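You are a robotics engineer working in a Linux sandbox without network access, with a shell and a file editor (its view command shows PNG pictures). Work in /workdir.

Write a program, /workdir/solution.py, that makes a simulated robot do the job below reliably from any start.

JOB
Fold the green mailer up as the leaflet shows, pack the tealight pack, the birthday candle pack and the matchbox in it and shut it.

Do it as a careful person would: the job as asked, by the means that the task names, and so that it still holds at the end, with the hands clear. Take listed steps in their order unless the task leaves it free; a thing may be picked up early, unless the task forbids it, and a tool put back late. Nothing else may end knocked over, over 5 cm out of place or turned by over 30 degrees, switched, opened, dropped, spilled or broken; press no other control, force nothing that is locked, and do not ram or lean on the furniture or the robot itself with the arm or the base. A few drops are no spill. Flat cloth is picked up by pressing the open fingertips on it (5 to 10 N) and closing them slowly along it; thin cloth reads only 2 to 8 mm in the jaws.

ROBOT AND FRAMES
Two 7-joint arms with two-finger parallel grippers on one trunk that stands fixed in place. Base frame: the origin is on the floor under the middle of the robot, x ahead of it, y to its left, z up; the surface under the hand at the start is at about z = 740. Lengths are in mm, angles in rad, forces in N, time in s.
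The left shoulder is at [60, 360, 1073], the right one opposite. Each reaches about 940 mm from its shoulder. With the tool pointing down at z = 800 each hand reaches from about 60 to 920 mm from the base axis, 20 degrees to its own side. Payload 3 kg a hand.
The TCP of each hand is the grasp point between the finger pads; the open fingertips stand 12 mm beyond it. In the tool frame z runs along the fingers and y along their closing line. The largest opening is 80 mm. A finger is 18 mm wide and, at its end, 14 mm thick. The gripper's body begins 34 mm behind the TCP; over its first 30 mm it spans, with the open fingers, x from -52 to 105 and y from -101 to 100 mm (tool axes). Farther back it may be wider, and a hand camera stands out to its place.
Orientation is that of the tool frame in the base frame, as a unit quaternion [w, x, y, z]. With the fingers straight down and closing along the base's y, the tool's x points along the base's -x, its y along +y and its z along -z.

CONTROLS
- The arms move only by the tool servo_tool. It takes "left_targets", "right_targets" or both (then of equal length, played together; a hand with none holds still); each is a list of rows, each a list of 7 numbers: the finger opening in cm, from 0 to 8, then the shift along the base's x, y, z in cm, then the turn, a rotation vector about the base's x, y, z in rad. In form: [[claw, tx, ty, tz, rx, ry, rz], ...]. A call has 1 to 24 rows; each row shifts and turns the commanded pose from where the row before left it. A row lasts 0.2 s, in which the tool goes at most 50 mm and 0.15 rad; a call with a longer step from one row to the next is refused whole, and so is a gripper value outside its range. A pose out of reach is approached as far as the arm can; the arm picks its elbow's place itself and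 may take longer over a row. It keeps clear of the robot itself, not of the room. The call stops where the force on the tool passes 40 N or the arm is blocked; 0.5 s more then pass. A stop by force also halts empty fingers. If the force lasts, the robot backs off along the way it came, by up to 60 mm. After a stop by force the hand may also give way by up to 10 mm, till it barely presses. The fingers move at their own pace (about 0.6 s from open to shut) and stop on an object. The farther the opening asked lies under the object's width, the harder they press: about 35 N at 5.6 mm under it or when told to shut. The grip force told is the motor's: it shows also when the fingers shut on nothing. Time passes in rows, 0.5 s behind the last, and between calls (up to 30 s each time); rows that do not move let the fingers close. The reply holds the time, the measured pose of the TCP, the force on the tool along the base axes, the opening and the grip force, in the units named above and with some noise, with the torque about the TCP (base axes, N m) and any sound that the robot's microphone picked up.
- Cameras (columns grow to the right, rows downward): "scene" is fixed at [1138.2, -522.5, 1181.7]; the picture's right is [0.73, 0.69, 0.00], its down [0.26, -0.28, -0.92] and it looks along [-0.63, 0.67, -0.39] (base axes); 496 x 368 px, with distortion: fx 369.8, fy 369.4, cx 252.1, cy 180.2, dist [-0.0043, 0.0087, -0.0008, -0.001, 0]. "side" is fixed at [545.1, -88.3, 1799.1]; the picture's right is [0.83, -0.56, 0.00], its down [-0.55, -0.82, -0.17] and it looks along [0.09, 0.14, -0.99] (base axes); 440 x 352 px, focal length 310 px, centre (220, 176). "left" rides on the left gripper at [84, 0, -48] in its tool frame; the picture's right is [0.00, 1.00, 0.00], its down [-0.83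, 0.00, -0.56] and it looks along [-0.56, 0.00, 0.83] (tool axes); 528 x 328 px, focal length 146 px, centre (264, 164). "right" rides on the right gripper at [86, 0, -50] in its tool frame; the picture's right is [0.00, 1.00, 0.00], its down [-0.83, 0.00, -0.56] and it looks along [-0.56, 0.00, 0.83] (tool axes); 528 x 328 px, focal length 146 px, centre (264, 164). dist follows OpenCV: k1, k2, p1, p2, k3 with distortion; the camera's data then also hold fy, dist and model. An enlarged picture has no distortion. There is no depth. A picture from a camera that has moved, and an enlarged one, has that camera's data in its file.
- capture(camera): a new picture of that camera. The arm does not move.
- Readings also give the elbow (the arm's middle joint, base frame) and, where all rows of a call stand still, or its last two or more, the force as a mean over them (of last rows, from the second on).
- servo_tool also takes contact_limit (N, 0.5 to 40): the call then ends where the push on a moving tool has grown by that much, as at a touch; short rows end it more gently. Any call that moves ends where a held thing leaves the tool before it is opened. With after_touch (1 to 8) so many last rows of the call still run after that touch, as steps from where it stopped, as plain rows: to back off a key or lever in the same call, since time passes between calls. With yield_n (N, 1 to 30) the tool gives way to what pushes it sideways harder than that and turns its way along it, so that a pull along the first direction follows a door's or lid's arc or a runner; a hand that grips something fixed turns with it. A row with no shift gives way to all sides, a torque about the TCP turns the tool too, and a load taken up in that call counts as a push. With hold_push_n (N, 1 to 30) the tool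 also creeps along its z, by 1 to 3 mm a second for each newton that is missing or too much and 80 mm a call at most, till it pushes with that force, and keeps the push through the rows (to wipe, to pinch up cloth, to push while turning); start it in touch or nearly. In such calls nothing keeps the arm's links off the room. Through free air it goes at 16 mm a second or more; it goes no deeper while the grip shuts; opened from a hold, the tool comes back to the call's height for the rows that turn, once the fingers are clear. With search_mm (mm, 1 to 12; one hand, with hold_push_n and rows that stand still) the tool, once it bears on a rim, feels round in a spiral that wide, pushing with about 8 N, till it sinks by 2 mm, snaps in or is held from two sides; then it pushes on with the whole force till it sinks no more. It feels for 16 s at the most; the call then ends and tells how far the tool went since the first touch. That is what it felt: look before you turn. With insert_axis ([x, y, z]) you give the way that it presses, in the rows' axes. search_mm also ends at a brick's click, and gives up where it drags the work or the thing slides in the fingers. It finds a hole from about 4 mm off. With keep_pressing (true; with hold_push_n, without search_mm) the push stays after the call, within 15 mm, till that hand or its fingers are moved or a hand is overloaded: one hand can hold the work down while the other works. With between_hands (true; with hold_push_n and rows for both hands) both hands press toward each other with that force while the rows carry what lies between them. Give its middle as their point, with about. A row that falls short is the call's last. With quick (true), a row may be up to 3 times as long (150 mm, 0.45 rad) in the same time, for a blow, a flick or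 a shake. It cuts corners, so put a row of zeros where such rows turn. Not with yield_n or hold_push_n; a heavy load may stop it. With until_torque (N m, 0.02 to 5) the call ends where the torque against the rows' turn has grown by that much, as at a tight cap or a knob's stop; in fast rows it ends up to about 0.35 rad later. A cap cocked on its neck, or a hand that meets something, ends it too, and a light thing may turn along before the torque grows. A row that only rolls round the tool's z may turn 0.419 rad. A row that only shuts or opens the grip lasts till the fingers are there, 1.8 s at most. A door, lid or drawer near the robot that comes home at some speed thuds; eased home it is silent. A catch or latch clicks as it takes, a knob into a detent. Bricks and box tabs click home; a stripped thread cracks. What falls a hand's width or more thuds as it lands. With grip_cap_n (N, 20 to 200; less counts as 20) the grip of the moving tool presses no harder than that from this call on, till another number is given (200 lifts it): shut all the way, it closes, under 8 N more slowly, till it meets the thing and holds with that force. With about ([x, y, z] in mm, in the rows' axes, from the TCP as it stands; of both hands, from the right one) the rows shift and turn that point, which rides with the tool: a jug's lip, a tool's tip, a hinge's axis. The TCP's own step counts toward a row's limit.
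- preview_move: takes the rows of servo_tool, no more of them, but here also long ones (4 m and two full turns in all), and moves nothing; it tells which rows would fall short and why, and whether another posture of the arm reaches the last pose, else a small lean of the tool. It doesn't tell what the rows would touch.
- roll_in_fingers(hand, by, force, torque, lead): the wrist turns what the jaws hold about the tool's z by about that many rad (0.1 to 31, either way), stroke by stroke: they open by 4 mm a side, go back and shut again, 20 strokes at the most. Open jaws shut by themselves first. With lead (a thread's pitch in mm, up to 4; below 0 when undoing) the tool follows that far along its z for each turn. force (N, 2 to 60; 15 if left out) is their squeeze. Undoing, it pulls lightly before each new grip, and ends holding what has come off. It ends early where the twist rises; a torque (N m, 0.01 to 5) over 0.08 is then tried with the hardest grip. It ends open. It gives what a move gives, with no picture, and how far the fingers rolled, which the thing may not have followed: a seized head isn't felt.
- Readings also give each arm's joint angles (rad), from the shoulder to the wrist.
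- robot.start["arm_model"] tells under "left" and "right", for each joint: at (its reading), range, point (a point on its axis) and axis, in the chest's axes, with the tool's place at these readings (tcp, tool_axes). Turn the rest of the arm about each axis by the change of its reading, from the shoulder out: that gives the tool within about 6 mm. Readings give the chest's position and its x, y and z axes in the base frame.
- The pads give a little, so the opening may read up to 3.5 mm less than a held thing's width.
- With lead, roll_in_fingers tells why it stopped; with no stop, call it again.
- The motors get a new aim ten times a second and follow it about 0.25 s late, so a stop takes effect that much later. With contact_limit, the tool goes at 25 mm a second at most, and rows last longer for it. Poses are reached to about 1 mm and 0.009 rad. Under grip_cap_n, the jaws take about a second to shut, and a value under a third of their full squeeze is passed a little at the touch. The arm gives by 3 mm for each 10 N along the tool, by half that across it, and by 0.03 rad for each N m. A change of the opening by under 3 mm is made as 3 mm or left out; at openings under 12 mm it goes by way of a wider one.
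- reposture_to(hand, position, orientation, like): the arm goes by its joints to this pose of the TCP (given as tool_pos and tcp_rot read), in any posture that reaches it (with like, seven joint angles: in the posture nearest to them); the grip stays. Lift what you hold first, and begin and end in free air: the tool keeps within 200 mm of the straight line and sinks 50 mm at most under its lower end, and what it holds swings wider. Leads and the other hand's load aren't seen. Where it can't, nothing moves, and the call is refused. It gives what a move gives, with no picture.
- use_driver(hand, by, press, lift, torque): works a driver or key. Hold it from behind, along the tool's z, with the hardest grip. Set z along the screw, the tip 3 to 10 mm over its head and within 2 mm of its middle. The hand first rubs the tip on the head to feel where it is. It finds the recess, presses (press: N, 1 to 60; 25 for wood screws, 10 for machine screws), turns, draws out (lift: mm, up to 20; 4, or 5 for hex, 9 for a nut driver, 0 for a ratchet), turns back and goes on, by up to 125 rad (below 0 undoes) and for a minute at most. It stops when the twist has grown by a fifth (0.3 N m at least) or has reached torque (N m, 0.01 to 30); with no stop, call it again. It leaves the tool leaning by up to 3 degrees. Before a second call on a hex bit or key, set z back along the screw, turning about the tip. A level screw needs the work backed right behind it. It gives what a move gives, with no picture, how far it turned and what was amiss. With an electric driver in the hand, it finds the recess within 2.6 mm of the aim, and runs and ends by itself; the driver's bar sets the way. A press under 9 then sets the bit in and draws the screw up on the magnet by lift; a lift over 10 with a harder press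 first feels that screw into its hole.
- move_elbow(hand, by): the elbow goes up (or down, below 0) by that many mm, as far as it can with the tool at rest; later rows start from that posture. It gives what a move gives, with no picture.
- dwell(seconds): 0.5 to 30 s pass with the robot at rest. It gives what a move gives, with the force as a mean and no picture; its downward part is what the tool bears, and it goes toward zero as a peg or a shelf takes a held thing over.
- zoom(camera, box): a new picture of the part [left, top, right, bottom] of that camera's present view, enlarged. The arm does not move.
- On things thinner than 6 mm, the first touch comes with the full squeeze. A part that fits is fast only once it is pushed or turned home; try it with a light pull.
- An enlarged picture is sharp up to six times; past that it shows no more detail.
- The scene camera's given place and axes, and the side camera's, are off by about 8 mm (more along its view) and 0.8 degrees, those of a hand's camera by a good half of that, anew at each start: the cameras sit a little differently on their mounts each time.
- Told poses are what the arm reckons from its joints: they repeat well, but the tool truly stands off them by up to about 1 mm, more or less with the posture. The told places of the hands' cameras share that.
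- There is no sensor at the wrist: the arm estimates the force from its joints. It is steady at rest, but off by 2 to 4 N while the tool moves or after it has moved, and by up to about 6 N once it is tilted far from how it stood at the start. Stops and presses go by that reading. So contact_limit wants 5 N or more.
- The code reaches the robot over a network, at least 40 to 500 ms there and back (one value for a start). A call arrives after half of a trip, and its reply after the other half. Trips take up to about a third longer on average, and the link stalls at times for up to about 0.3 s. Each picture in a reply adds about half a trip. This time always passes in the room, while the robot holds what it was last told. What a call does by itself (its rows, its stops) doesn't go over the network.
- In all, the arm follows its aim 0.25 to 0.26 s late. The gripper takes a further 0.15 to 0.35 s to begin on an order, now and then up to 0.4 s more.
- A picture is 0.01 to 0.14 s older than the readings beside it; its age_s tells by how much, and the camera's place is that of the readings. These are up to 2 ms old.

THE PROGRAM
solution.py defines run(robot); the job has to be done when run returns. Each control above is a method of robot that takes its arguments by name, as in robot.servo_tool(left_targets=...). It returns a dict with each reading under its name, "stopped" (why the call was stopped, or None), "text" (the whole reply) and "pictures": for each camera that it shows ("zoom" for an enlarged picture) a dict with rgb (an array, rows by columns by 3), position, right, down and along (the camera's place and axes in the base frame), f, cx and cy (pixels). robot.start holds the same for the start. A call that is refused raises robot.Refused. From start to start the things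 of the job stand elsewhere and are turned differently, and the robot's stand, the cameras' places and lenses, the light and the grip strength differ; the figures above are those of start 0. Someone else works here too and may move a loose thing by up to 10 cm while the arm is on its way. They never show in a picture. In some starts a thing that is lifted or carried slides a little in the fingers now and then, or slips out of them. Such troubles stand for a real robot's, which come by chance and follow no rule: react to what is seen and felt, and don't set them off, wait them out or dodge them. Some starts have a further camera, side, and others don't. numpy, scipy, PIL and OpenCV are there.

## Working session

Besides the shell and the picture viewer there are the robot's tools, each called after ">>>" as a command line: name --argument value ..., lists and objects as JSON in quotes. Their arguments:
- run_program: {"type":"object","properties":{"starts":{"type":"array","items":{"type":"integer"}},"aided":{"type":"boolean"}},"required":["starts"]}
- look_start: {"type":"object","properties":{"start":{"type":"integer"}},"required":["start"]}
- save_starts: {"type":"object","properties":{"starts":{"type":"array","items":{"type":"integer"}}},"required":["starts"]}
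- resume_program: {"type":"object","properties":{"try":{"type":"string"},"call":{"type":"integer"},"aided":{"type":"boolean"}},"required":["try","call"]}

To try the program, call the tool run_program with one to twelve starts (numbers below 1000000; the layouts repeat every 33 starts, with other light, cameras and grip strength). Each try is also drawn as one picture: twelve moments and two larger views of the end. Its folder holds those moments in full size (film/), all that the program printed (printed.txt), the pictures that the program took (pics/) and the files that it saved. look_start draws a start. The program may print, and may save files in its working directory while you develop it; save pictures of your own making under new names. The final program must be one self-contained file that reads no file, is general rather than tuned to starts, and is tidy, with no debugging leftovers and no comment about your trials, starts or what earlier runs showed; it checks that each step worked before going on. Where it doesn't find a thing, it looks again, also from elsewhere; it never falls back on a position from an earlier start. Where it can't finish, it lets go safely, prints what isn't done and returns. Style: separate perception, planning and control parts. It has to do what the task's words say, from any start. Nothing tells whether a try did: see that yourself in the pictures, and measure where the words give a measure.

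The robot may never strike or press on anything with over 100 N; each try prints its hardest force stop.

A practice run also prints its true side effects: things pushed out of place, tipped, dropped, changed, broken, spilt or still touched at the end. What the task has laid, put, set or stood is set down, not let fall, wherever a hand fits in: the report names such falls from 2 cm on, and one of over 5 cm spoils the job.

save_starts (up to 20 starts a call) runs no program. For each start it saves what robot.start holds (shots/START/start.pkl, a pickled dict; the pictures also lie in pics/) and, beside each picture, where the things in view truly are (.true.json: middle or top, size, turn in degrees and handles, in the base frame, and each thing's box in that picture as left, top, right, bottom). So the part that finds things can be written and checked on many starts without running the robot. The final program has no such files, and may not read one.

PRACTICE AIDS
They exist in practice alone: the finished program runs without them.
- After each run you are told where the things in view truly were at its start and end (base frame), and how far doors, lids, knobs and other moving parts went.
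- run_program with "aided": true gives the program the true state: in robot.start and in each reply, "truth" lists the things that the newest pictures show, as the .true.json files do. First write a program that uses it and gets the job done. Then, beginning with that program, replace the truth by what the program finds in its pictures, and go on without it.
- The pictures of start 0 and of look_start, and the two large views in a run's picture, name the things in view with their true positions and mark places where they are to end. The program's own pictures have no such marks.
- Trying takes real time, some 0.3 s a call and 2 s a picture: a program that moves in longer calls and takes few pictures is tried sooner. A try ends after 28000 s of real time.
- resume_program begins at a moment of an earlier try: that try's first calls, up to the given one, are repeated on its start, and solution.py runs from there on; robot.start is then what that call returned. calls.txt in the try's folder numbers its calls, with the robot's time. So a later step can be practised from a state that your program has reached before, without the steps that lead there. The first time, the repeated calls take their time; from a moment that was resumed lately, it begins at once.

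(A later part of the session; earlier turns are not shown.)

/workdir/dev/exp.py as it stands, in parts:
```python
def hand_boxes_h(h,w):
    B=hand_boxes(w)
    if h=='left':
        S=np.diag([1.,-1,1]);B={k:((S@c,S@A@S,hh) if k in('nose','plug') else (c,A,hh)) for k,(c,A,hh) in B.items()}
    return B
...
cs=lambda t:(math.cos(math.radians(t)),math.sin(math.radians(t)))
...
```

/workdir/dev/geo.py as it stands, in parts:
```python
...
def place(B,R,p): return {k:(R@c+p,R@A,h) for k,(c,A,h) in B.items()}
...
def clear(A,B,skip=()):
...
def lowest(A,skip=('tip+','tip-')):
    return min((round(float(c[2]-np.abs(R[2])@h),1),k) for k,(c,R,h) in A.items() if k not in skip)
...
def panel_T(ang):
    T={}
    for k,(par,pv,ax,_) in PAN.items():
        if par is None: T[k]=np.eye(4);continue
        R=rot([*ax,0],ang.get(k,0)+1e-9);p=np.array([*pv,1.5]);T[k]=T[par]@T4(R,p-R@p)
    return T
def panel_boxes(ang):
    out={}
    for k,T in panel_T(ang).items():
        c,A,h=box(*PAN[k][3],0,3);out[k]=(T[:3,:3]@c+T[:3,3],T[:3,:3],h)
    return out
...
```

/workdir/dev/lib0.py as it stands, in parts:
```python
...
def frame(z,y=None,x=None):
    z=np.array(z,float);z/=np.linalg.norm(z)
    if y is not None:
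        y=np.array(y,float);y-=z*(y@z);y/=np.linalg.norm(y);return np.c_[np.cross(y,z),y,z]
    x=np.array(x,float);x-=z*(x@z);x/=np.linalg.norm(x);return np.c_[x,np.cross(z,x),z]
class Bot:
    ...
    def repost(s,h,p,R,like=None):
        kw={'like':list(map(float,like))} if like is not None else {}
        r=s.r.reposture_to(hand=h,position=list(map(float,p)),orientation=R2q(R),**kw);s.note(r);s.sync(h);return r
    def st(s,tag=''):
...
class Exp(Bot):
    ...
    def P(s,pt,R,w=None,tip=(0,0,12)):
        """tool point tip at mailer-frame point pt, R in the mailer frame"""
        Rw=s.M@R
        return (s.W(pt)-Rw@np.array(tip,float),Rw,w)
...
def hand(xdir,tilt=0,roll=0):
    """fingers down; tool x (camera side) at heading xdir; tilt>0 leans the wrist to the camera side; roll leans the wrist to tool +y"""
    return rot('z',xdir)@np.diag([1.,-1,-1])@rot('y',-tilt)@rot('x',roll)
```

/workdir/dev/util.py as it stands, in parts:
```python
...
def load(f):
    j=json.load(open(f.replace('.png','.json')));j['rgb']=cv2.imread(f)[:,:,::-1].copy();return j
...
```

View /tmp/m.png

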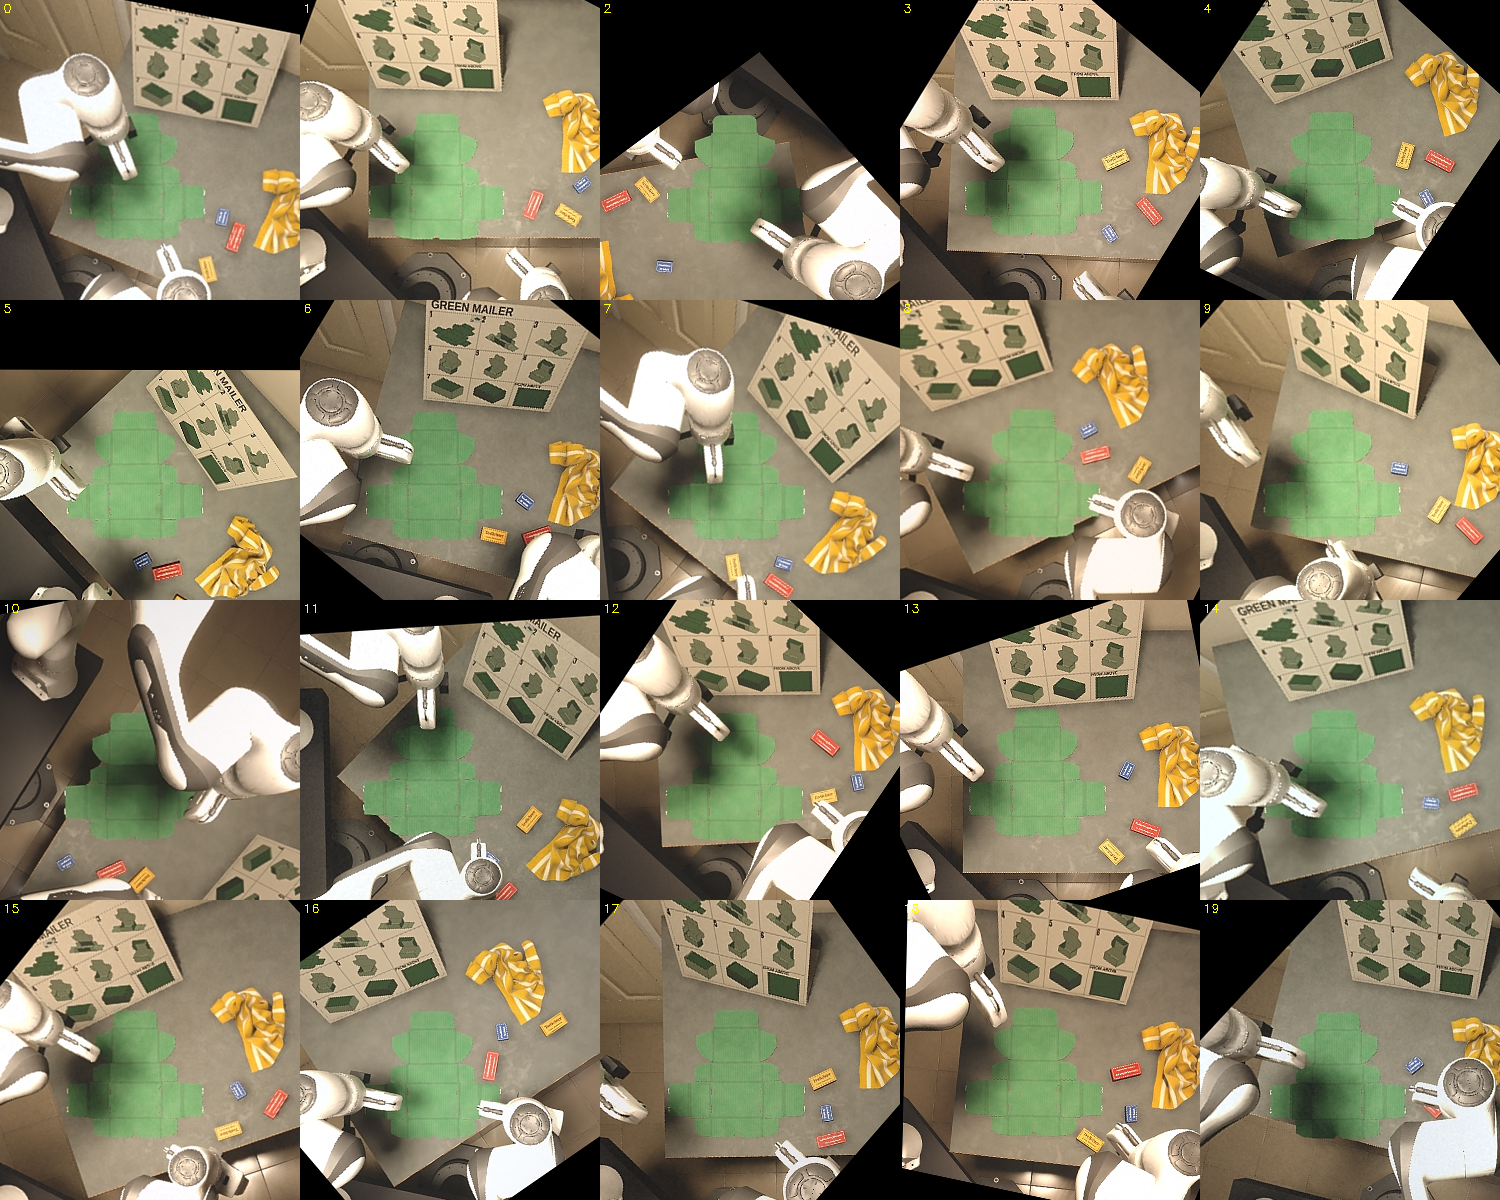

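```bash
cd /workdir; cat > dev/seq.py <<'E'
# ---- choreography in the mailer frame: a pose is (tcp, R, opening)
Z=np.array([0,0,1.])
def pose(pt,R,w,tip=(0,0,12)): return (np.array(pt,float)-R@np.array(tip,float),R,w)
def moved(P,d): return (P[0]+np.array(d,float),P[1],P[2])
def backed(P,d,w=None): return (P[0]-P[1][:,2]*d,P[1],P[2] if w is None else w)
def opened(P,w): return (P[0],P[1],w)
def press(x,y,heading,z,w=80,tilt=-38): return pose((x,y,z),hand(heading,tilt),w,(-9 if tilt<0 else 9 if tilt>0 else 0,0,12))
class Flap:
    """a flap that lies on the table: hinge point o, heading of its outward direction, length L; cam = +1/-1: side of the camera"""
    def __init__(s,o,out,L,cam):
        s.o=np.array([*o,0.]);s.u=np.array([*cs(out),0]);s.L=L;s.cam=cam;s.head=out+90*cam
    def R(s,ramp): return hand(s.head,0,ramp*s.cam)
    def at(s,a,r,ramp=0,over=0,feed=0,w=80):
        c,n=cs(a)
        return pose(s.o+s.u*(r*c+1.5*n-feed)+Z*(1.5+r*n-1.5*c),s.R(ramp),w,(0,-s.cam*(w/2+14),12-over))
    def catch(s,top=42,dig=5,feed=7):
        return [s.at(0,s.L+0.6,-1),s.at(0,s.L-2.4,-1)]+[s.at(a,s.L-np.interp(a,[0,top],[dig,dig-2]),np.interp(a,[0,6,40],[-1,0,6]),0,feed*a/top) for a in range(0,top+1,2)]
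    def over(s,a):
        if a<90: return s.at(a,s.L,np.interp(a,[10,40,60,85],[0,10,15,0]),np.interp(a,[10,20],[6,12]))
        return s.at(a,s.L-11)
def pinch(T,xy,to_wrist,cam,w):
    d=np.array([*cs(to_wrist),0]);R=frame(-d,x=[*cs(to_wrist+90*cam),0])
    return (T[:3,:3]@np.array([*xy,1.5])+T[:3,3],T[:3,:3]@R,w)
def ear_grip(B,e,lean,w):
    xy=np.interp(lean,[32,65],[-121,-127]),np.interp(lean,[32,65],[109,101])
    return pinch(panel_T({'B':B,'lbe':e})['lbe'],xy,90+lean,1,w)
E
cat > dev/chk.py <<'E'
for _f in('lib0','geo','kin','exp','seq'): exec(open('/workdir/dev/%s.py'%_f).read())
import pickle,json
def start(s): return pickle.load(open(f'/workdir/shots/{s}/start.pkl','rb'))
def HB(P,h='right'): return place(hand_boxes_h(h,max(P[2],0)),P[1],P[0])
TIPS=('tip+','tip-')
def rep(tag,P,ang,other=None,skip=()):
    A=HB(P);C=panel_boxes(ang)
    print(tag,'low',lowest(A),'card',clear(A,C,TIPS+tuple(skip)),'other',clear(A,HB(other,'left')) if other else '')
E
python3 - <<'E'
exec(open('dev/chk.py').read())
import pickle
ear=Flap((-85,84),180,54,-1)
print(ear.R(0).round(2), ear.at(0,54)[0], ear.at(0,54,10)[1][:,2])
H=press(60,92,180,3)
for a in (20,60,100,130): rep('ear%d'%a,ear.over(a),{'F':86,'lbe':a},H)
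H=press(165,-5,180,3)
for B in (0,35,70,90): rep('g1 %d'%B,ear_grip(B,75,65,3),{'F':86,'lbe':75,'B':B},H);print(ear_grip(B,75,65,3)[1][:,2].round(2))
for B in (40,53,92): rep('g2 %d'%B,ear_grip(B,75,32,3),{'F':86,'lbe':75,'B':B,'lfe':76},H)
rep('H',H,{'F':86,'B':92})
for y,t in((0,0),(-20,15),(-30,25)): rep('W',pose((85,y,28),hand(270,t),10),{'F':86,'B':92,'rfe':90,'rbe':90,'ro':90,'rt':90,'ri':90},ear_grip(92,75,32,3))
E
python3 - <<'E'
import sys;sys.path.insert(0,'/workdir/dev');from util import *
import glob
# outline of the wing from a top view
for s in (9,17):
    m=[x for x in json.load(open(f'/workdir/shots/{s}/pics/000_side.true.json')) if x['name']=='green mailer'][0] if isinstance(json.load(open(f'/workdir/shots/{s}/pics/000_side.true.json')),list) else None
print(sorted(glob.glob('/workdir/runs/00[2-4]_start0/pics/*.png'))[:40])
E
```

```text
[[ 0.  1.  0.]
 [ 1. -0.  0.]
 [ 0.  0. -1.]] [-193.   84.   12.] [ 0.2 -0.  -1. ]
ear20 low (17.8, 'fin-') card (3.2, 'fin+', 'lbe') other (100.8, 'palm3', 'cam')
ear60 low (23.3, 'fin-') card (5.2, 'fin+', 'lbe') other (88.0, 'palm', 'cam')
ear100 low (62.1, 'fin+') card (7.2, 'fin+', 'lbe') other (38.5, 'palm2', 'cam')
ear130 low (53.4, 'fin+') card (9.6, 'fin+', 'lbe') other (18.0, 'palm2', 'cam')
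g1 0 low (37.0, 'palm') card (6.0, 'fin-', 'lbe') other (149.9, 'palm', 'cam')
[ 0.2 -0.4 -0.9]
g1 35 low (57.7, 'fin+') card (6.0, 'fin-', 'lbe') other (124.5, 'palm', 'cam')
[ 0.2  0.2 -1. ]
g1 70 low (12.4, 'cam') card (-3.3, 'stalk', 'lfe') other (118.5, 'palm', 'cam')
[ 0.2  0.7 -0.7]
g1 90 low (-32.4, 'cam') card (-11.2, 'palm2', 'F') other (122.9, 'palm', 'cam')
[ 0.2  0.9 -0.4]
g2 40 low (58.4, 'fin+') card (4.5, 'blk', 'lw') other (127.0, 'palm', 'cam')
g2 53 low (63.9, 'fin+') card (4.5, 'blk', 'lw') other (120.5, 'palm', 'cam')
g2 92 low (29.4, 'cam') card (-0.6, 'palm', 'lfe') other (109.9, 'palm2', 'cam')
H low (13.6, 'blk') card (12.1, 'blk', 'ri') other 
W low (46.0, 'fin+') card (-14.7, 'nose', 'rw') other (-11.2, 'palm2', 'palm2')
W low (42.8, 'fin+') card (-1.2, 'palm', 'rt') other (-9.8, 'plug', 'plug')
W low (34.5, 'cam') card (-2.5, 'palm', 'F') other (-9.5, 'palm3', 'palm3')
['/workdir/runs/002_start0/pics/000_left.png', '/workdir/runs/002_start0/pics/000_right.png', '/workdir/runs/002_start0/pics/000_scene.png', '/workdir/runs/002_start0/pics/000_side.png', '/workdir/runs/002_start0/pics/001_zoom.png', '/workdir/runs/002_start0/pics/002_zoom.png', '/workdir/runs/002_start0/pics/003_zoom.png', '/workdir/runs/002_start0/pics/004_zoom.png', '/workdir/runs/002_start0/pics/005_zoom.png', '/workdir/runs/003_start0/pics/000_left.png', '/workdir/runs/003_start0/pics/000_right.png', '/workdir/runs/003_start0/pics/000_scene.png', '/workdir/runs/003_start0/pics/000_side.png', '/workdir/runs/003_start0/pics/002_left.png', '/workdir/runs/003_start0/pics/003_zoom.png', '/workdir/runs/003_start0/pics/004_zoom.png', '/workdir/runs/003_start0/pics/005_zoom.png', '/workdir/runs/003_start0/pics/006_zoom.png', '/workdir/runs/003_start0/pics/009_left.png', '/workdir/runs/003_start0/pics/010_zoom.png',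 '/workdir/runs/003_start0/pics/012_scene.png', '/workdir/runs/003_start0/pics/013_zoom.png', '/workdir/runs/003_start0/pics/014_zoom.png', '/workdir/runs/003_start0/pics/016_zoom.png', '/workdir/runs/003_start0/pics/017_zoom.png', '/workdir/runs/004_start0/pics/000_left.png', '/workdir/runs/004_start0/pics/000_right.png', '/workdir/runs/004_start0/pics/000_scene.png', '/workdir/runs/004_start0/pics/000_side.png', '/workdir/runs/004_start0/pics/007_zoom.png', '/workdir/runs/004_start0/pics/014_zoom.png', '/workdir/runs/004_start0/pics/017_zoom.png', '/workdir/runs/004_start0/pics/019_zoom.png', '/workdir/runs/004_start0/pics/021_zoom.png', '/workdir/runs/004_start0/pics/023_zoom.png']
```

```bash
cd /workdir; python3 - <<'E'
import sys;sys.path.insert(0,'/workdir/dev');from util import *
import glob
for f in sorted(glob.glob('runs/00[2-4]_start0/pics/*.png')):
    j=json.load(open(f.replace('.png','.json')))
    if j['along'][2]<-0.9 and 'side' not in f: print(f,j['position'],j['along'],j['f'])
E
python3 - <<'E'
exec(open('/workdir/dev/chk.py').read())
ang={'F':86,'B':92,'rfe':90,'rbe':90,'ro':90,'rt':90,'ri':90,'lfe':76}
for e in (50,60,70):
  for lean in (22,32):
    H=ear_grip(92,e,lean,3);a=dict(ang,lbe=e);C=panel_boxes(a)
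    print(e,lean,clear(HB(H,'left'),C,TIPS+('fin+','fin-')),[(y,t,r,clear(HB(W),HB(H,'left'))[0],clear(HB(W),C,TIPS+('fin+','fin-','nose'))[0]) for y,t,r in((-5,0,0),(-5,10,0),(-15,15,0),(-5,10,-10)) for W in[pose((85,y,32),hand(270,t,-r),10)]])
E
```

```text
runs/002_start0/pics/004_zoom.png [545.1, -88.3, 1799.1] [0.0937, 0.1383, -0.9859] 1049.7
runs/003_start0/pics/002_left.png [531.9, 219.6, 1058.4] [-0.0013, 0.0051, -1.0] 145.6
runs/003_start0/pics/003_zoom.png [531.9, 219.7, 1058.3] [-0.0007, 0.0053, -1.0] 298.6
runs/003_start0/pics/004_zoom.png [531.9, 219.7, 1058.3] [-0.0005, 0.0054, -1.0] 298.6
runs/003_start0/pics/005_zoom.png [531.9, 219.7, 1058.2] [-0.0004, 0.0055, -1.0] 769.0
runs/003_start0/pics/006_zoom.png [531.9, 219.7, 1058.2] [-0.0004, 0.0055, -1.0] 769.0
50 22 (-0.9, 'blk', 'lw') [(-5, 0, 0, 9.0, -1.4), (-5, 10, 0, 8.4, 5.6), (-15, 15, 0, 8.4, 2.8), (-5, 10, -10, -7.4, 5.7)]
50 32 (-0.9, 'palm', 'F') [(-5, 0, 0, 16.8, -1.4), (-5, 10, 0, 14.4, 5.6), (-15, 15, 0, 14.8, 2.8), (-5, 10, -10, -0.9, 5.7)]
60 22 (-1.1, 'blk', 'lw') [(-5, 0, 0, -6.4, -1.4), (-5, 10, 0, -6.4, 5.6), (-15, 15, 0, -6.4, 2.8), (-5, 10, -10, -9.1, 5.7)]
60 32 (-0.5, 'blk', 'lw') [(-5, 0, 0, 0.9, -1.4), (-5, 10, 0, -1.1, 5.6), (-15, 15, 0, -1.1, 2.8), (-5, 10, -10, -9.3, 5.7)]
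70 22 (-1.2, 'blk', 'lw') [(-5, 0, 0, -11.4, -1.4), (-5, 10, 0, -10.9, 5.6), (-15, 15, 0, -8.7, 2.8), (-5, 10, -10, -10.1, 5.7)]
70 32 (-0.3, 'palm', 'lfe') [(-5, 0, 0, -10.8, -1.4), (-5, 10, 0, -10.9, 5.6), (-15, 15, 0, -9.6, 2.8), (-5, 10, -10, -11.2, 5.7)]
```

```bash
cd /workdir; ls; ls dev; cat mk.sh; cat dev/lib0.py
```

```text
dev
last.sh
mk.sh
mont.py
pics
runs
shots
solution.py
start0
chk.py
e1.py
e10.py
e2.py
e3.py
e4.py
e5.py
e6.py
e7.py
e8.py
e9.py
exp.py
geo.py
kin.py
lib0.py
seq.py
util.py
#!/bin/bash
cd /workdir; cat dev/lib0.py dev/geo.py dev/kin.py dev/exp.py "$@" > solution.py
import numpy as np, cv2, math
from scipy.spatial.transform import Rotation as Rot, Slerp
np.set_printoptions(precision=1,suppress=True,linewidth=200)
def q2R(q): return Rot.from_quat([q[1],q[2],q[3],q[0]]).as_matrix()
def R2q(R):
    q=Rot.from_matrix(R).as_quat(); return [float(q[3]),float(q[0]),float(q[1]),float(q[2])]
def rot(axis,deg):
    a=np.array({'x':[1,0,0],'y':[0,1,0],'z':[0,0,1]}[axis] if isinstance(axis,str) else axis,float)
    return Rot.from_rotvec(a/np.linalg.norm(a)*math.radians(deg)).as_matrix()
DOWN=np.diag([-1.,1,-1])
def frame(z,y=None,x=None):
    z=np.array(z,float);z/=np.linalg.norm(z)
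    if y is not None:
        y=np.array(y,float);y-=z*(y@z);y/=np.linalg.norm(y);return np.c_[np.cross(y,z),y,z]
    x=np.array(x,float);x-=z*(x@z);x/=np.linalg.norm(x);return np.c_[x,np.cross(z,x),z]
class Bot:
    def __init__(s,robot):
        s.r=robot;s.last=robot.start;s.p={};s.R={};s.w={};s.truth={};s.n=0;s.quiet=False
        for h in('left','right'): s.sync(h);s.w[h]=s.last[h+'_width']
        s.note(robot.start)
    def note(s,r):
        if 'left_tool_pos' in r: s.last=r
        for t in r.get('truth',[]) or []: s.truth[t['name'].replace('green mailer ','')]=t
    def sync(s,h):
        s.p[h]=np.array(s.last[h+'_tool_pos'],float);s.R[h]=q2R(s.last[h+'_tcp_rot'])
    def pos(s,h): return np.array(s.last[h+'_tool_pos'],float)
    def force(s,h): return np.array(s.last[h+'_ft_force'],float)
    def go(s,left=None,right=None,step=45,turn=0.14,hold=0,**kw):
        """each: list of (p,R,w) way points, None keeps"""
        way={h:v for h,v in(('left',left),('right',right)) if v is not None}
        for h in way:
            if isinstance(way[h],tuple): way[h]=[way[h]]
        n=max(len(v) for v in way.values())
        cur={h:(s.p[h],s.R[h],s.w[h]) for h in way};rows={h:[] for h in way};poses={h:[] for h in way}
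        for i in range(n):
            tg={}
            k=1
            for h in way:
                t=way[h][min(i,len(way[h])-1)];t=tuple(t)+(None,)*(3-len(t))
                tg[h]=tuple(cur[h][j] if t[j] is None else (np.array(t[j],float) if j<2 else t[j]) for j in range(3))
                k=max(k,math.ceil(np.linalg.norm(tg[h][0]-cur[h][0])/step-1e-6),math.ceil(Rot.from_matrix(tg[h][1]@cur[h][1].T).magnitude()/turn-1e-6))
            for h in way:
                d=(tg[h][0]-cur[h][0])/k;rv=Rot.from_matrix(tg[h][1]@cur[h][1].T).as_rotvec()/k
                for j in range(k):
                    rows[h].append([float(tg[h][2]/10),*map(float,d/10),*map(float,rv)])
                cur[h]=tg[h]
        for h in way:
            rows[h]+=[[float(cur[h][2]/10),0,0,0,0,0,0]]*hold
        N=len(next(iter(rows.values())))
        for a in range(0,N,24):
            r=s.r.servo_tool(**{h+'_targets':rows[h][a:a+24] for h in way},**kw);s.note(r);s.n+=1
            if r['stopped']:
                s.quiet or print('STOP',r['stopped'][:90])
                for h in way: s.sync(h);s.w[h]=cur[h][2]
                if 'as much as was asked' not in r['stopped']: s.sync('left');s.sync('right')
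                return r
        for h in way:
            s.p[h],s.R[h],s.w[h]=cur[h]
            e=np.linalg.norm(s.pos(h)-s.p[h]);a=Rot.from_matrix(q2R(r[h+'_tcp_rot'])@s.R[h].T).magnitude()
            if (e>14 or a>0.1) and 'hold_push_n' not in kw:
                print('SHORT',h,e,a,r['text'].replace('\n',' | '));raise Halt()
        return r
    def repost(s,h,p,R,like=None):
        kw={'like':list(map(float,like))} if like is not None else {}
        r=s.r.reposture_to(hand=h,position=list(map(float,p)),orientation=R2q(R),**kw);s.note(r);s.sync(h);return r
    def st(s,tag=''):
        L=s.last
        print(tag,'t=%.1f'%L['time_s'],*['%s p%s err%s F%s w%.1f'%(h[0],s.pos(h),s.pos(h)-s.p[h],s.force(h),L[h+'_width']) for h in('left','right')])
    def zoom(s,cam,box):
        r=s.r.zoom(camera=cam,box=[int(v) for v in box]);s.note(r);return r
    def cap(s,cam):
        r=s.r.capture(camera=cam);s.note(r);return r
def project(pic,P):
    d=np.array(P,float)-np.array(pic['position'])
    z=d@np.array(pic['along'])
    return np.stack([pic['cx']+pic['f']*(d@np.array(pic['right']))/z,pic['cy']+pic['f']*(d@np.array(pic['down']))/z],-1)
SHORT={'back wall':'B','front wall':'F','left back ear':'lbe','right back ear':'rbe','left front ear':'lfe','right front ear':'rfe','left outer wall':'lo','right outer wall':'ro','left wall top':'lt','right wall top':'rt','left inner wall':'li','right inner wall':'ri','lid':'lid','left lid wing':'lw','right lid wing':'rw','tuck flap':'tf'}
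class Exp(Bot):
    def __init__(s,robot):
        super().__init__(robot)
        if 'green mailer' not in s.truth: s.cap('side')
        s.setframe()
    def setframe(s):
        m=s.truth['green mailer'];s.M=rot('z',m['yaw']);s.c=np.array(m['centre'][:2]+[740.])
    def W(s,p): return s.c+s.M@np.array(p,float)
    def L(s,p): return s.M.T@(np.array(p,float)-s.c)
    def P(s,pt,R,w=None,tip=(0,0,12)):
        """tool point tip at mailer-frame point pt, R in the mailer frame"""
        Rw=s.M@R
        return (s.W(pt)-Rw@np.array(tip,float),Rw,w)
    def peek(s,tag='',cam='scene',at=(0,0,30),half=170):
        pic=s.r.start['pictures'].get(cam)
        if not hasattr(s,'cams'): s.cams={}
        if cam not in s.cams: s.cams[cam]=pic if pic is not None else s.cap(cam)['pictures'][cam]
        pic=s.cams[cam]
        u=project(pic,s.W(at));k=half*pic['f']/((s.W(at)-pic['position'])@pic['along']);H,W_=pic['rgb'].shape[:2]
        r=s.zoom(cam,[max(0,u[0]-k),max(0,u[1]-k*.74),min(W_,u[0]+k),min(H,u[1]+k*.74)])
        s.ang(tag,r)
    def ang(s,tag,r):
        T={t['name'].replace('green mailer ',''):t for t in r.get('truth',[])}
        m=T.get('green mailer')
        print(tag,'|',' '.join('%s=%.0f'%(SHORT[n],T[n]['now']) for n in SHORT if n in T and abs(T[n]['now'])>0.5),'| box',(s.L(m['centre']),m['yaw'],m['tilt']) if m else None,'| FL',s.M.T@s.force('left'),'FR',s.M.T@s.force('right'))
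def hand(xdir,tilt=0,roll=0):
    """fingers down; tool x (camera side) at heading xdir; tilt>0 leans the wrist to the camera side; roll leans the wrist to tool +y"""
    return rot('z',xdir)@np.diag([1.,-1,-1])@rot('y',-tilt)@rot('x',roll)
```

```bash
cd /workdir; cat dev/geo.py dev/kin.py dev/exp.py dev/seq.py dev/chk.py dev/e9.py
```

```text
# ---- geometry: hands, arms, blank
def T4(R=np.eye(3),p=(0,0,0)):
    T=np.eye(4);T[:3,:3]=R;T[:3,3]=p;return T
def box(x0,x1,y0,y1,z0,z1,R=np.eye(3)):
    return (R@np.array([(x0+x1)/2,(y0+y1)/2,(z0+z1)/2]),R,np.abs([x1-x0,y1-y0,z1-z0])/2)
def hand_boxes(w):
    h=w/2
    B={'tip+':box(-9,9,h,h+14,-6,12),'tip-':box(-9,9,-h-14,-h,-6,12),
       'fin+':box(-10,10,h+6,h+22,-20,-6),'fin-':box(-10,10,-h-22,-h-6,-20,-6),
       'root+':box(-10,10,h+12,h+26,-34,-20),'root-':box(-10,10,-h-26,-h-12,-34,-20),
       'palm':box(-22,22,-100,100,-55,-34),'palm2':box(-27,27,-103,103,-78,-55),'palm3':box(-32,32,-103,103,-100,-78),
       'blk':box(-52,-22,-16,16,-82,-35),'plug':box(-12,12,40,104,-126,-100),
       'stalk':box(30,80,-5,5,-100,-62),
       'wrist':box(-42,42,-42,42,-260,-100),'wrist2':box(-42,42,-42,42,-260,-100,rot('z',45)),
       'nose':box(40,90,-30,30,-140,-105,rot('z',225))}
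    B['cam']=(np.array([93.5,0,-61.5]),rot('y',-34),np.array([15.,15,15]))
    return B
def place(B,R,p): return {k:(R@c+p,R@A,h) for k,(c,A,h) in B.items()}
def box_pts(b,step=8):
    c,A,h=b;g=[np.linspace(-v,v,max(2,int(2*v/step)+2)) for v in h]
    P=np.stack(np.meshgrid(*g,indexing='ij'),-1).reshape(-1,3)
    P=P[(np.abs(P)>h-1e-6).sum(1)>=2]
    return P@A.T+c
def sd(b,P):
    c,A,h=b;q=np.abs((P-c)@A)-h
def clear(A,B,skip=()):
    best=(1e9,None,None)
    for ka,a in A.items():
        pa=None
        for kb,b in B.items():
            if ka in skip or kb in skip: continue
            if np.linalg.norm(a[0]-b[0])-np.linalg.norm(a[2])-np.linalg.norm(b[2])>best[0]: continue
            if pa is None: pa=box_pts(a)
            d=min(sd(b,pa).min(),sd(a,box_pts(b)).min())
            if d<best[0]: best=(round(float(d),1),ka,kb)
    return best
def lowest(A,skip=('tip+','tip-')):
    return min((round(float(c[2]-np.abs(R[2])@h),1),k) for k,(c,R,h) in A.items() if k not in skip)
# panel: parent, pivot, axis, rectangle in the flat blank
PAN={'base':(None,None,None,(-88,88,-59,59)),
 'F':('base',(0,-59),(-1,0),(-85,85,-123,-59)),'B':('base',(0,59),(1,0),(-85,85,59,124)),
 'lid':('B',(0,124),(1,0),(-77,77,124,238.6)),'tf':('lid',(0,238.6),(1,0),(-72,72,238.6,297))}
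for n,g in(('l',-1),('r',1)):
    PAN[n+'fe']=('F',(85*g,0),(0,-g),(85*g,139*g,-121,-61.5))
    PAN[n+'be']=('B',(85*g,0),(0,-g),(85*g,139*g,61.5,121))
    PAN[n+'o']=('base',(88.3*g,0),(0,-g),(88.3*g,153.2*g,-60.5,60.5))
    PAN[n+'t']=(n+'o',(153.2*g,0),(0,-g),(153.2*g,160*g,-56,56))
    PAN[n+'i']=(n+'t',(160*g,0),(0,-g),(160*g,222*g,-54,54))
    PAN[n+'w']=('lid',(77*g,0),(0,-g),(77*g,128*g,140,225))
def panel_T(ang):
    T={}
    for k,(par,pv,ax,_) in PAN.items():
        if par is None: T[k]=np.eye(4);continue
        R=rot([*ax,0],ang.get(k,0)+1e-9);p=np.array([*pv,1.5]);T[k]=T[par]@T4(R,p-R@p)
    return T
def panel_boxes(ang):
    out={}
    for k,T in panel_T(ang).items():
        c,A,h=box(*PAN[k][3],0,3);out[k]=(T[:3,:3]@c+T[:3,3],T[:3,:3],h)
    return out
def draw(groups,az,el,at=(0,0,60),scale=1.1,size=(520,440)):
    V=(rot('z',az)@rot('x',90-el)).T
    im=np.full((size[1],size[0],3),245,np.uint8);faces=[]
    for B,col in groups:
        for c,A,h in B.values():
            for i in range(3):
                j,k=(i+1)%3,(i+2)%3
                for sg in(-1,1):
                    n=V@(A[:,i]*sg)
                    if n[2]<=0: continue
                    nj,nk=max(1,int(h[j]/12)),max(1,int(h[k]/12))
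                    for u in range(nj):
                        for v in range(nk):
                            q=np.array([c+A[:,i]*sg*h[i]+A[:,j]*h[j]*(2*(u+a)/nj-1)+A[:,k]*h[k]*(2*(v+b)/nk-1) for a,b in((0,0),(0,1),(1,1),(1,0))])
                            q=(q-at)@V.T;faces.append((q[:,2].mean(),q[:,:2],np.array(col)*(0.45+0.55*abs(n@[.3,.5,.81]))))
    for _,q,col in sorted(faces,key=lambda f:f[0]):
        cv2.fillConvexPoly(im,np.int32(np.c_[size[0]/2+q[:,0]*scale,size[1]*.62-q[:,1]*scale]*8),tuple(map(float,col)),cv2.LINE_8,3)
    return im
class Kin:
    """forward and inverse kinematics of one arm, and spheres round its links"""
    def __init__(s,start,h):
        m=start['arm_model'][h];C=np.array(start['chest axes'],float).T;o=np.array(start['chest position'],float)
        s.h=h;s.q0=np.array(m['at']);s.lim=np.array(m['range'])
        s.pt=np.array(m['point'])@C.T+o;s.ax=np.array(m['axis'])@C.T;s.ax/=np.linalg.norm(s.ax,axis=1)[:,None]
        s.tool=T4(Rot.from_matrix(C@np.array(m['tool_axes']).T).as_matrix(),C@np.array(m['tcp'])+o)
        s.K=np.array([np.cross(np.eye(3),a) for a in s.ax]);s.K2=s.K@s.K
        u=lambda v:v/np.linalg.norm(v)
        w=s.pt[5];f=s.ax[4]*np.sign(s.ax[4]@(w-s.pt[3]));side=s.ax[5]*(1 if h=='right' else -1)
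        z=s.tool[:3,2];flange=s.tool[:3,3]-207*z
        S=[]
        for t in(0,100,200,280): S.append((2,s.pt[1]+u(s.pt[2]-s.pt[1])*t,70))
        e=s.ax[3]*(1 if h=='right' else -1)
        for t in(-55,0,55): S.append((3,s.pt[3]+e*t,66))
        for t in(330,280,230): S.append((4,w-f*t,60))
        for t,y,r in((180,25,58),(135,58,50),(90,85,42),(55,92,40),(0,55,56)): S.append((4,w-f*t+side*y,r))
        g=np.cross(f,side)
        for a in(f,-f,g,-g): S.append((4,w+a*20+side*100,35))
        for t,y in((0,5),(0,-35),(44,-25)): S.append((5,w+u(flange-w)*t+side*y,56))
        for t in(-38,0,35): S.append((5,flange+z*t,50))
        s.link=np.array([k for k,_,_ in S]);s.cen=np.array([c for _,c,_ in S]);s.rad=np.array([r for _,_,r in S],float)
    def chain(s,q):
        d=np.asarray(q)-s.q0;R=np.eye(3)+np.sin(d)[:,None,None]*s.K+(1-np.cos(d))[:,None,None]*s.K2
        T=np.eye(4);out=[]
        for i in range(7):
            T=T@T4(R[i],s.pt[i]-R[i]@s.pt[i]);out.append(T)
        return np.array(out)
    def spheres(s,q):
        T=s.chain(q)[s.link];return np.einsum('nij,nj->ni',T[:,:3,:3],s.cen)+T[:,:3,3],s.rad
    def jac(s,q):
        T=s.chain(q);E=T[-1]@s.tool
        a=np.einsum('nij,nj->ni',T[:,:3,:3],s.ax);p=np.einsum('nij,nj->ni',T[:,:3,:3],s.pt)+T[:,:3,3]
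        return E,np.vstack([np.cross(a,E[:3,3]-p).T/300,a.T])
    def ik(s,p,R,q):
        q=np.array(q,float)
        for _ in range(60):
            E,J=s.jac(q);e=np.r_[(p-E[:3,3])/300,Rot.from_matrix(R@E[:3,:3].T).as_rotvec()];n=np.linalg.norm(e)
            if n<2e-3: return q,True
            q=np.clip(q+J.T@np.linalg.solve(J@J.T+1e-3*np.eye(6),e*min(1,0.25/n)),s.lim[:,0],s.lim[:,1])
        return q,False
def hand_boxes_h(h,w):
    B=hand_boxes(w)
    if h=='left':
        S=np.diag([1.,-1,1]);B={k:((S@c,S@A@S,hh) if k in('nose','plug') else (c,A,hh)) for k,(c,A,hh) in B.items()}
    return B
def pair_clear(kin,q,w):
    S={h:kin[h].spheres(q[h]) for h in q};H={}
    for h in q:
        E=kin[h].jac(q[h])[0];H[h]=place(hand_boxes_h(h,w[h]),E[:3,:3],E[:3,3])
    (a,ra),(b,rb)=S['left'],S['right']
    d=(np.linalg.norm(a[:,None]-b[None],axis=2)-ra[:,None]-rb[None]).min()
    d2=min((sd(bx,S[o][0])-S[o][1]).min() for h,o in(('left','right'),('right','left')) for bx in H[h].values())
    return round(float(d)),round(float(d2)),clear(H['left'],H['right'])
class X(Exp):
    def __init__(s,robot):
        super().__init__(robot);s.kin={h:Kin(robot.start,h) for h in('left','right')}
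    def q(s,h): return np.array(s.last[h+'_joint angles'])
    def cl(s): return pair_clear(s.kin,{h:s.q(h) for h in s.kin},{h:s.last[h+'_width'] for h in s.kin})
    def go(s,*a,**k):
        for h in('left','right'):
            v=k.get(h)
            for t in ([] if v is None else [v] if isinstance(v,tuple) else v):
                if t[0] is None or len(t)<2 or t[1] is None: continue
                B=place(hand_boxes_h(h,t[2] if len(t)>2 and t[2] is not None else s.w[h]),t[1],t[0])
                if lowest(B,())[0]<740-6 or lowest(B)[0]<741: print('TABLE',h,lowest(B,()),lowest(B));raise Halt()
        r=super().go(*a,**k)
        if r['stopped'] and 'contact_limit' not in k:
            print(s.cl(),s.q('left').round(2).tolist(),s.q('right').round(2).tolist());s.peek('stopped');s.cap('scene');raise Halt()
        return r
    def ang(s,tag,r):
        super().ang(tag+' cl%s'%(s.cl(),),r)
class Halt(Exception): pass
cs=lambda t:(math.cos(math.radians(t)),math.sin(math.radians(t)))
def run(robot):
    try: main(X(robot))
    except Halt: pass
# ---- choreography in the mailer frame: a pose is (tcp, R, opening)
Z=np.array([0,0,1.])
def pose(pt,R,w,tip=(0,0,12)): return (np.array(pt,float)-R@np.array(tip,float),R,w)
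def moved(P,d): return (P[0]+np.array(d,float),P[1],P[2])
def backed(P,d,w=None): return (P[0]-P[1][:,2]*d,P[1],P[2] if w is None else w)
def opened(P,w): return (P[0],P[1],w)
def press(x,y,heading,z,w=80,tilt=-38): return pose((x,y,z),hand(heading,tilt),w,(-9 if tilt<0 else 9 if tilt>0 else 0,0,12))
class Flap:
    """a flap that lies on the table: hinge point o, heading of its outward direction, length L; cam = +1/-1: side of the camera"""
    def __init__(s,o,out,L,cam):
        s.o=np.array([*o,0.]);s.u=np.array([*cs(out),0]);s.L=L;s.cam=cam;s.head=out+90*cam
    def R(s,ramp): return hand(s.head,0,ramp*s.cam)
    def at(s,a,r,ramp=0,over=0,feed=0,w=80):
        c,n=cs(a)
        return pose(s.o+s.u*(r*c+1.5*n-feed)+Z*(1.5+r*n-1.5*c),s.R(ramp),w,(0,-s.cam*(w/2+14),12-over))
    def catch(s,top=42,dig=5,feed=7):
        return [s.at(0,s.L+0.6,-1),s.at(0,s.L-2.4,-1)]+[s.at(a,s.L-np.interp(a,[0,top],[dig,dig-2]),np.interp(a,[0,6,40],[-1,0,6]),0,feed*a/top) for a in range(0,top+1,2)]
    def over(s,a):
        if a<90: return s.at(a,s.L,np.interp(a,[10,40,60,85],[0,10,15,0]),np.interp(a,[10,20],[6,12]))
        return s.at(a,s.L-11)
def pinch(T,xy,to_wrist,cam,w):
    d=np.array([*cs(to_wrist),0]);R=frame(-d,x=[*cs(to_wrist+90*cam),0])
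    return (T[:3,:3]@np.array([*xy,1.5])+T[:3,3],T[:3,:3]@R,w)
def ear_grip(B,e,lean,w):
    xy=np.interp(lean,[32,65],[-121,-127]),np.interp(lean,[32,65],[109,101])
    return pinch(panel_T({'B':B,'lbe':e})['lbe'],xy,90+lean,1,w)
for _f in('lib0','geo','kin','exp','seq'): exec(open('/workdir/dev/%s.py'%_f).read())
import pickle,json
def start(s): return pickle.load(open(f'/workdir/shots/{s}/start.pkl','rb'))
def HB(P,h='right'): return place(hand_boxes_h(h,max(P[2],0)),P[1],P[0])
TIPS=('tip+','tip-')
def rep(tag,P,ang,other=None,skip=()):
    A=HB(P);C=panel_boxes(ang)
    print(tag,'low',lowest(A),'card',clear(A,C,TIPS+tuple(skip)),'other',clear(A,HB(other,'left')) if other else '')
def main(b):
    RH=hand(270,-38);th=(-9,0,12)
    RP=lambda f:hand(180,0,-f)
    tip=(0,54,12);x=22
    pk=lambda t:b.peek(t,at=(0,-70,30),half=130)
    def hold(y,n):
        b.go(left=b.P((-22,y,12),RH,80,th));b.go(left=b.P((-22,y,4),RH,80,th),step=4)
        b.go(left=b.P((-22,y,2.2-n*.34),RH,80,th),step=1.5);print(b.force('left'))
    b.go(left=b.P((-22,10,100),RH,80,th),right=b.P((x,-135,100),RP(0),80,tip))
    b.go(left=b.P((-22,10,15),RH,80,th),right=b.P((x,-130,10),RP(0),80,tip))
    hold(10,15)
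    b.go(right=b.P((x,-129,0),RP(-1),80,tip),step=3)
    def at(a,dig,over,f):
        c,s=cs(a)
        return b.P((x,-59-(64.3-dig)*c-1.5*s,1.5+(64.3-dig)*s-1.5*c),RP(f),80,(0,54,12-over))
    path=lambda a:at(a,np.interp(a,[0,40],[5,3]),0,np.interp(a,[0,6,40],[-1,0,6]))
    feed=lambda P,d:(P[0]+b.M@[0,d,0],P[1],P[2])
    b.go(right=[b.P((x,-124,0),RP(-1),80,tip),b.P((x,-121,0),RP(-1),80,tip),path(0)]+[feed(path(t),t*.17) for t in range(2,43,2)],step=6);b.st();pk('a42')
    b.go(right=b.P((x,-135,45),RP(6),80,tip));pk('rel');b.setframe()
    b.go(left=b.P((-22,10,12),RH,80,th));hold(52,12);pk('rel');b.setframe()
    def at2(a):
        c,s=cs(a)
        if a<90: return at(a,0,np.interp(a,[10,20],[6,12]),np.interp(a,[10,40,60,85],[0,10,15,0]))
        return b.P((x,-59-52*c-1.5*s,1.5+52*s-1.5*c),RP(0),80,tip)
    b.go(right=b.P((x,-135,5),RP(0),80,tip))
    for top in (90,110,130,150,160):
        b.go(right=[at2(a) for a in range(10,top+1,10)]+[at2(top)],hold=3);pk('at%d'%top)
        b.go(right=[at2(a) for a in range(top,15,-10)],hold=1);pk('rel')
```

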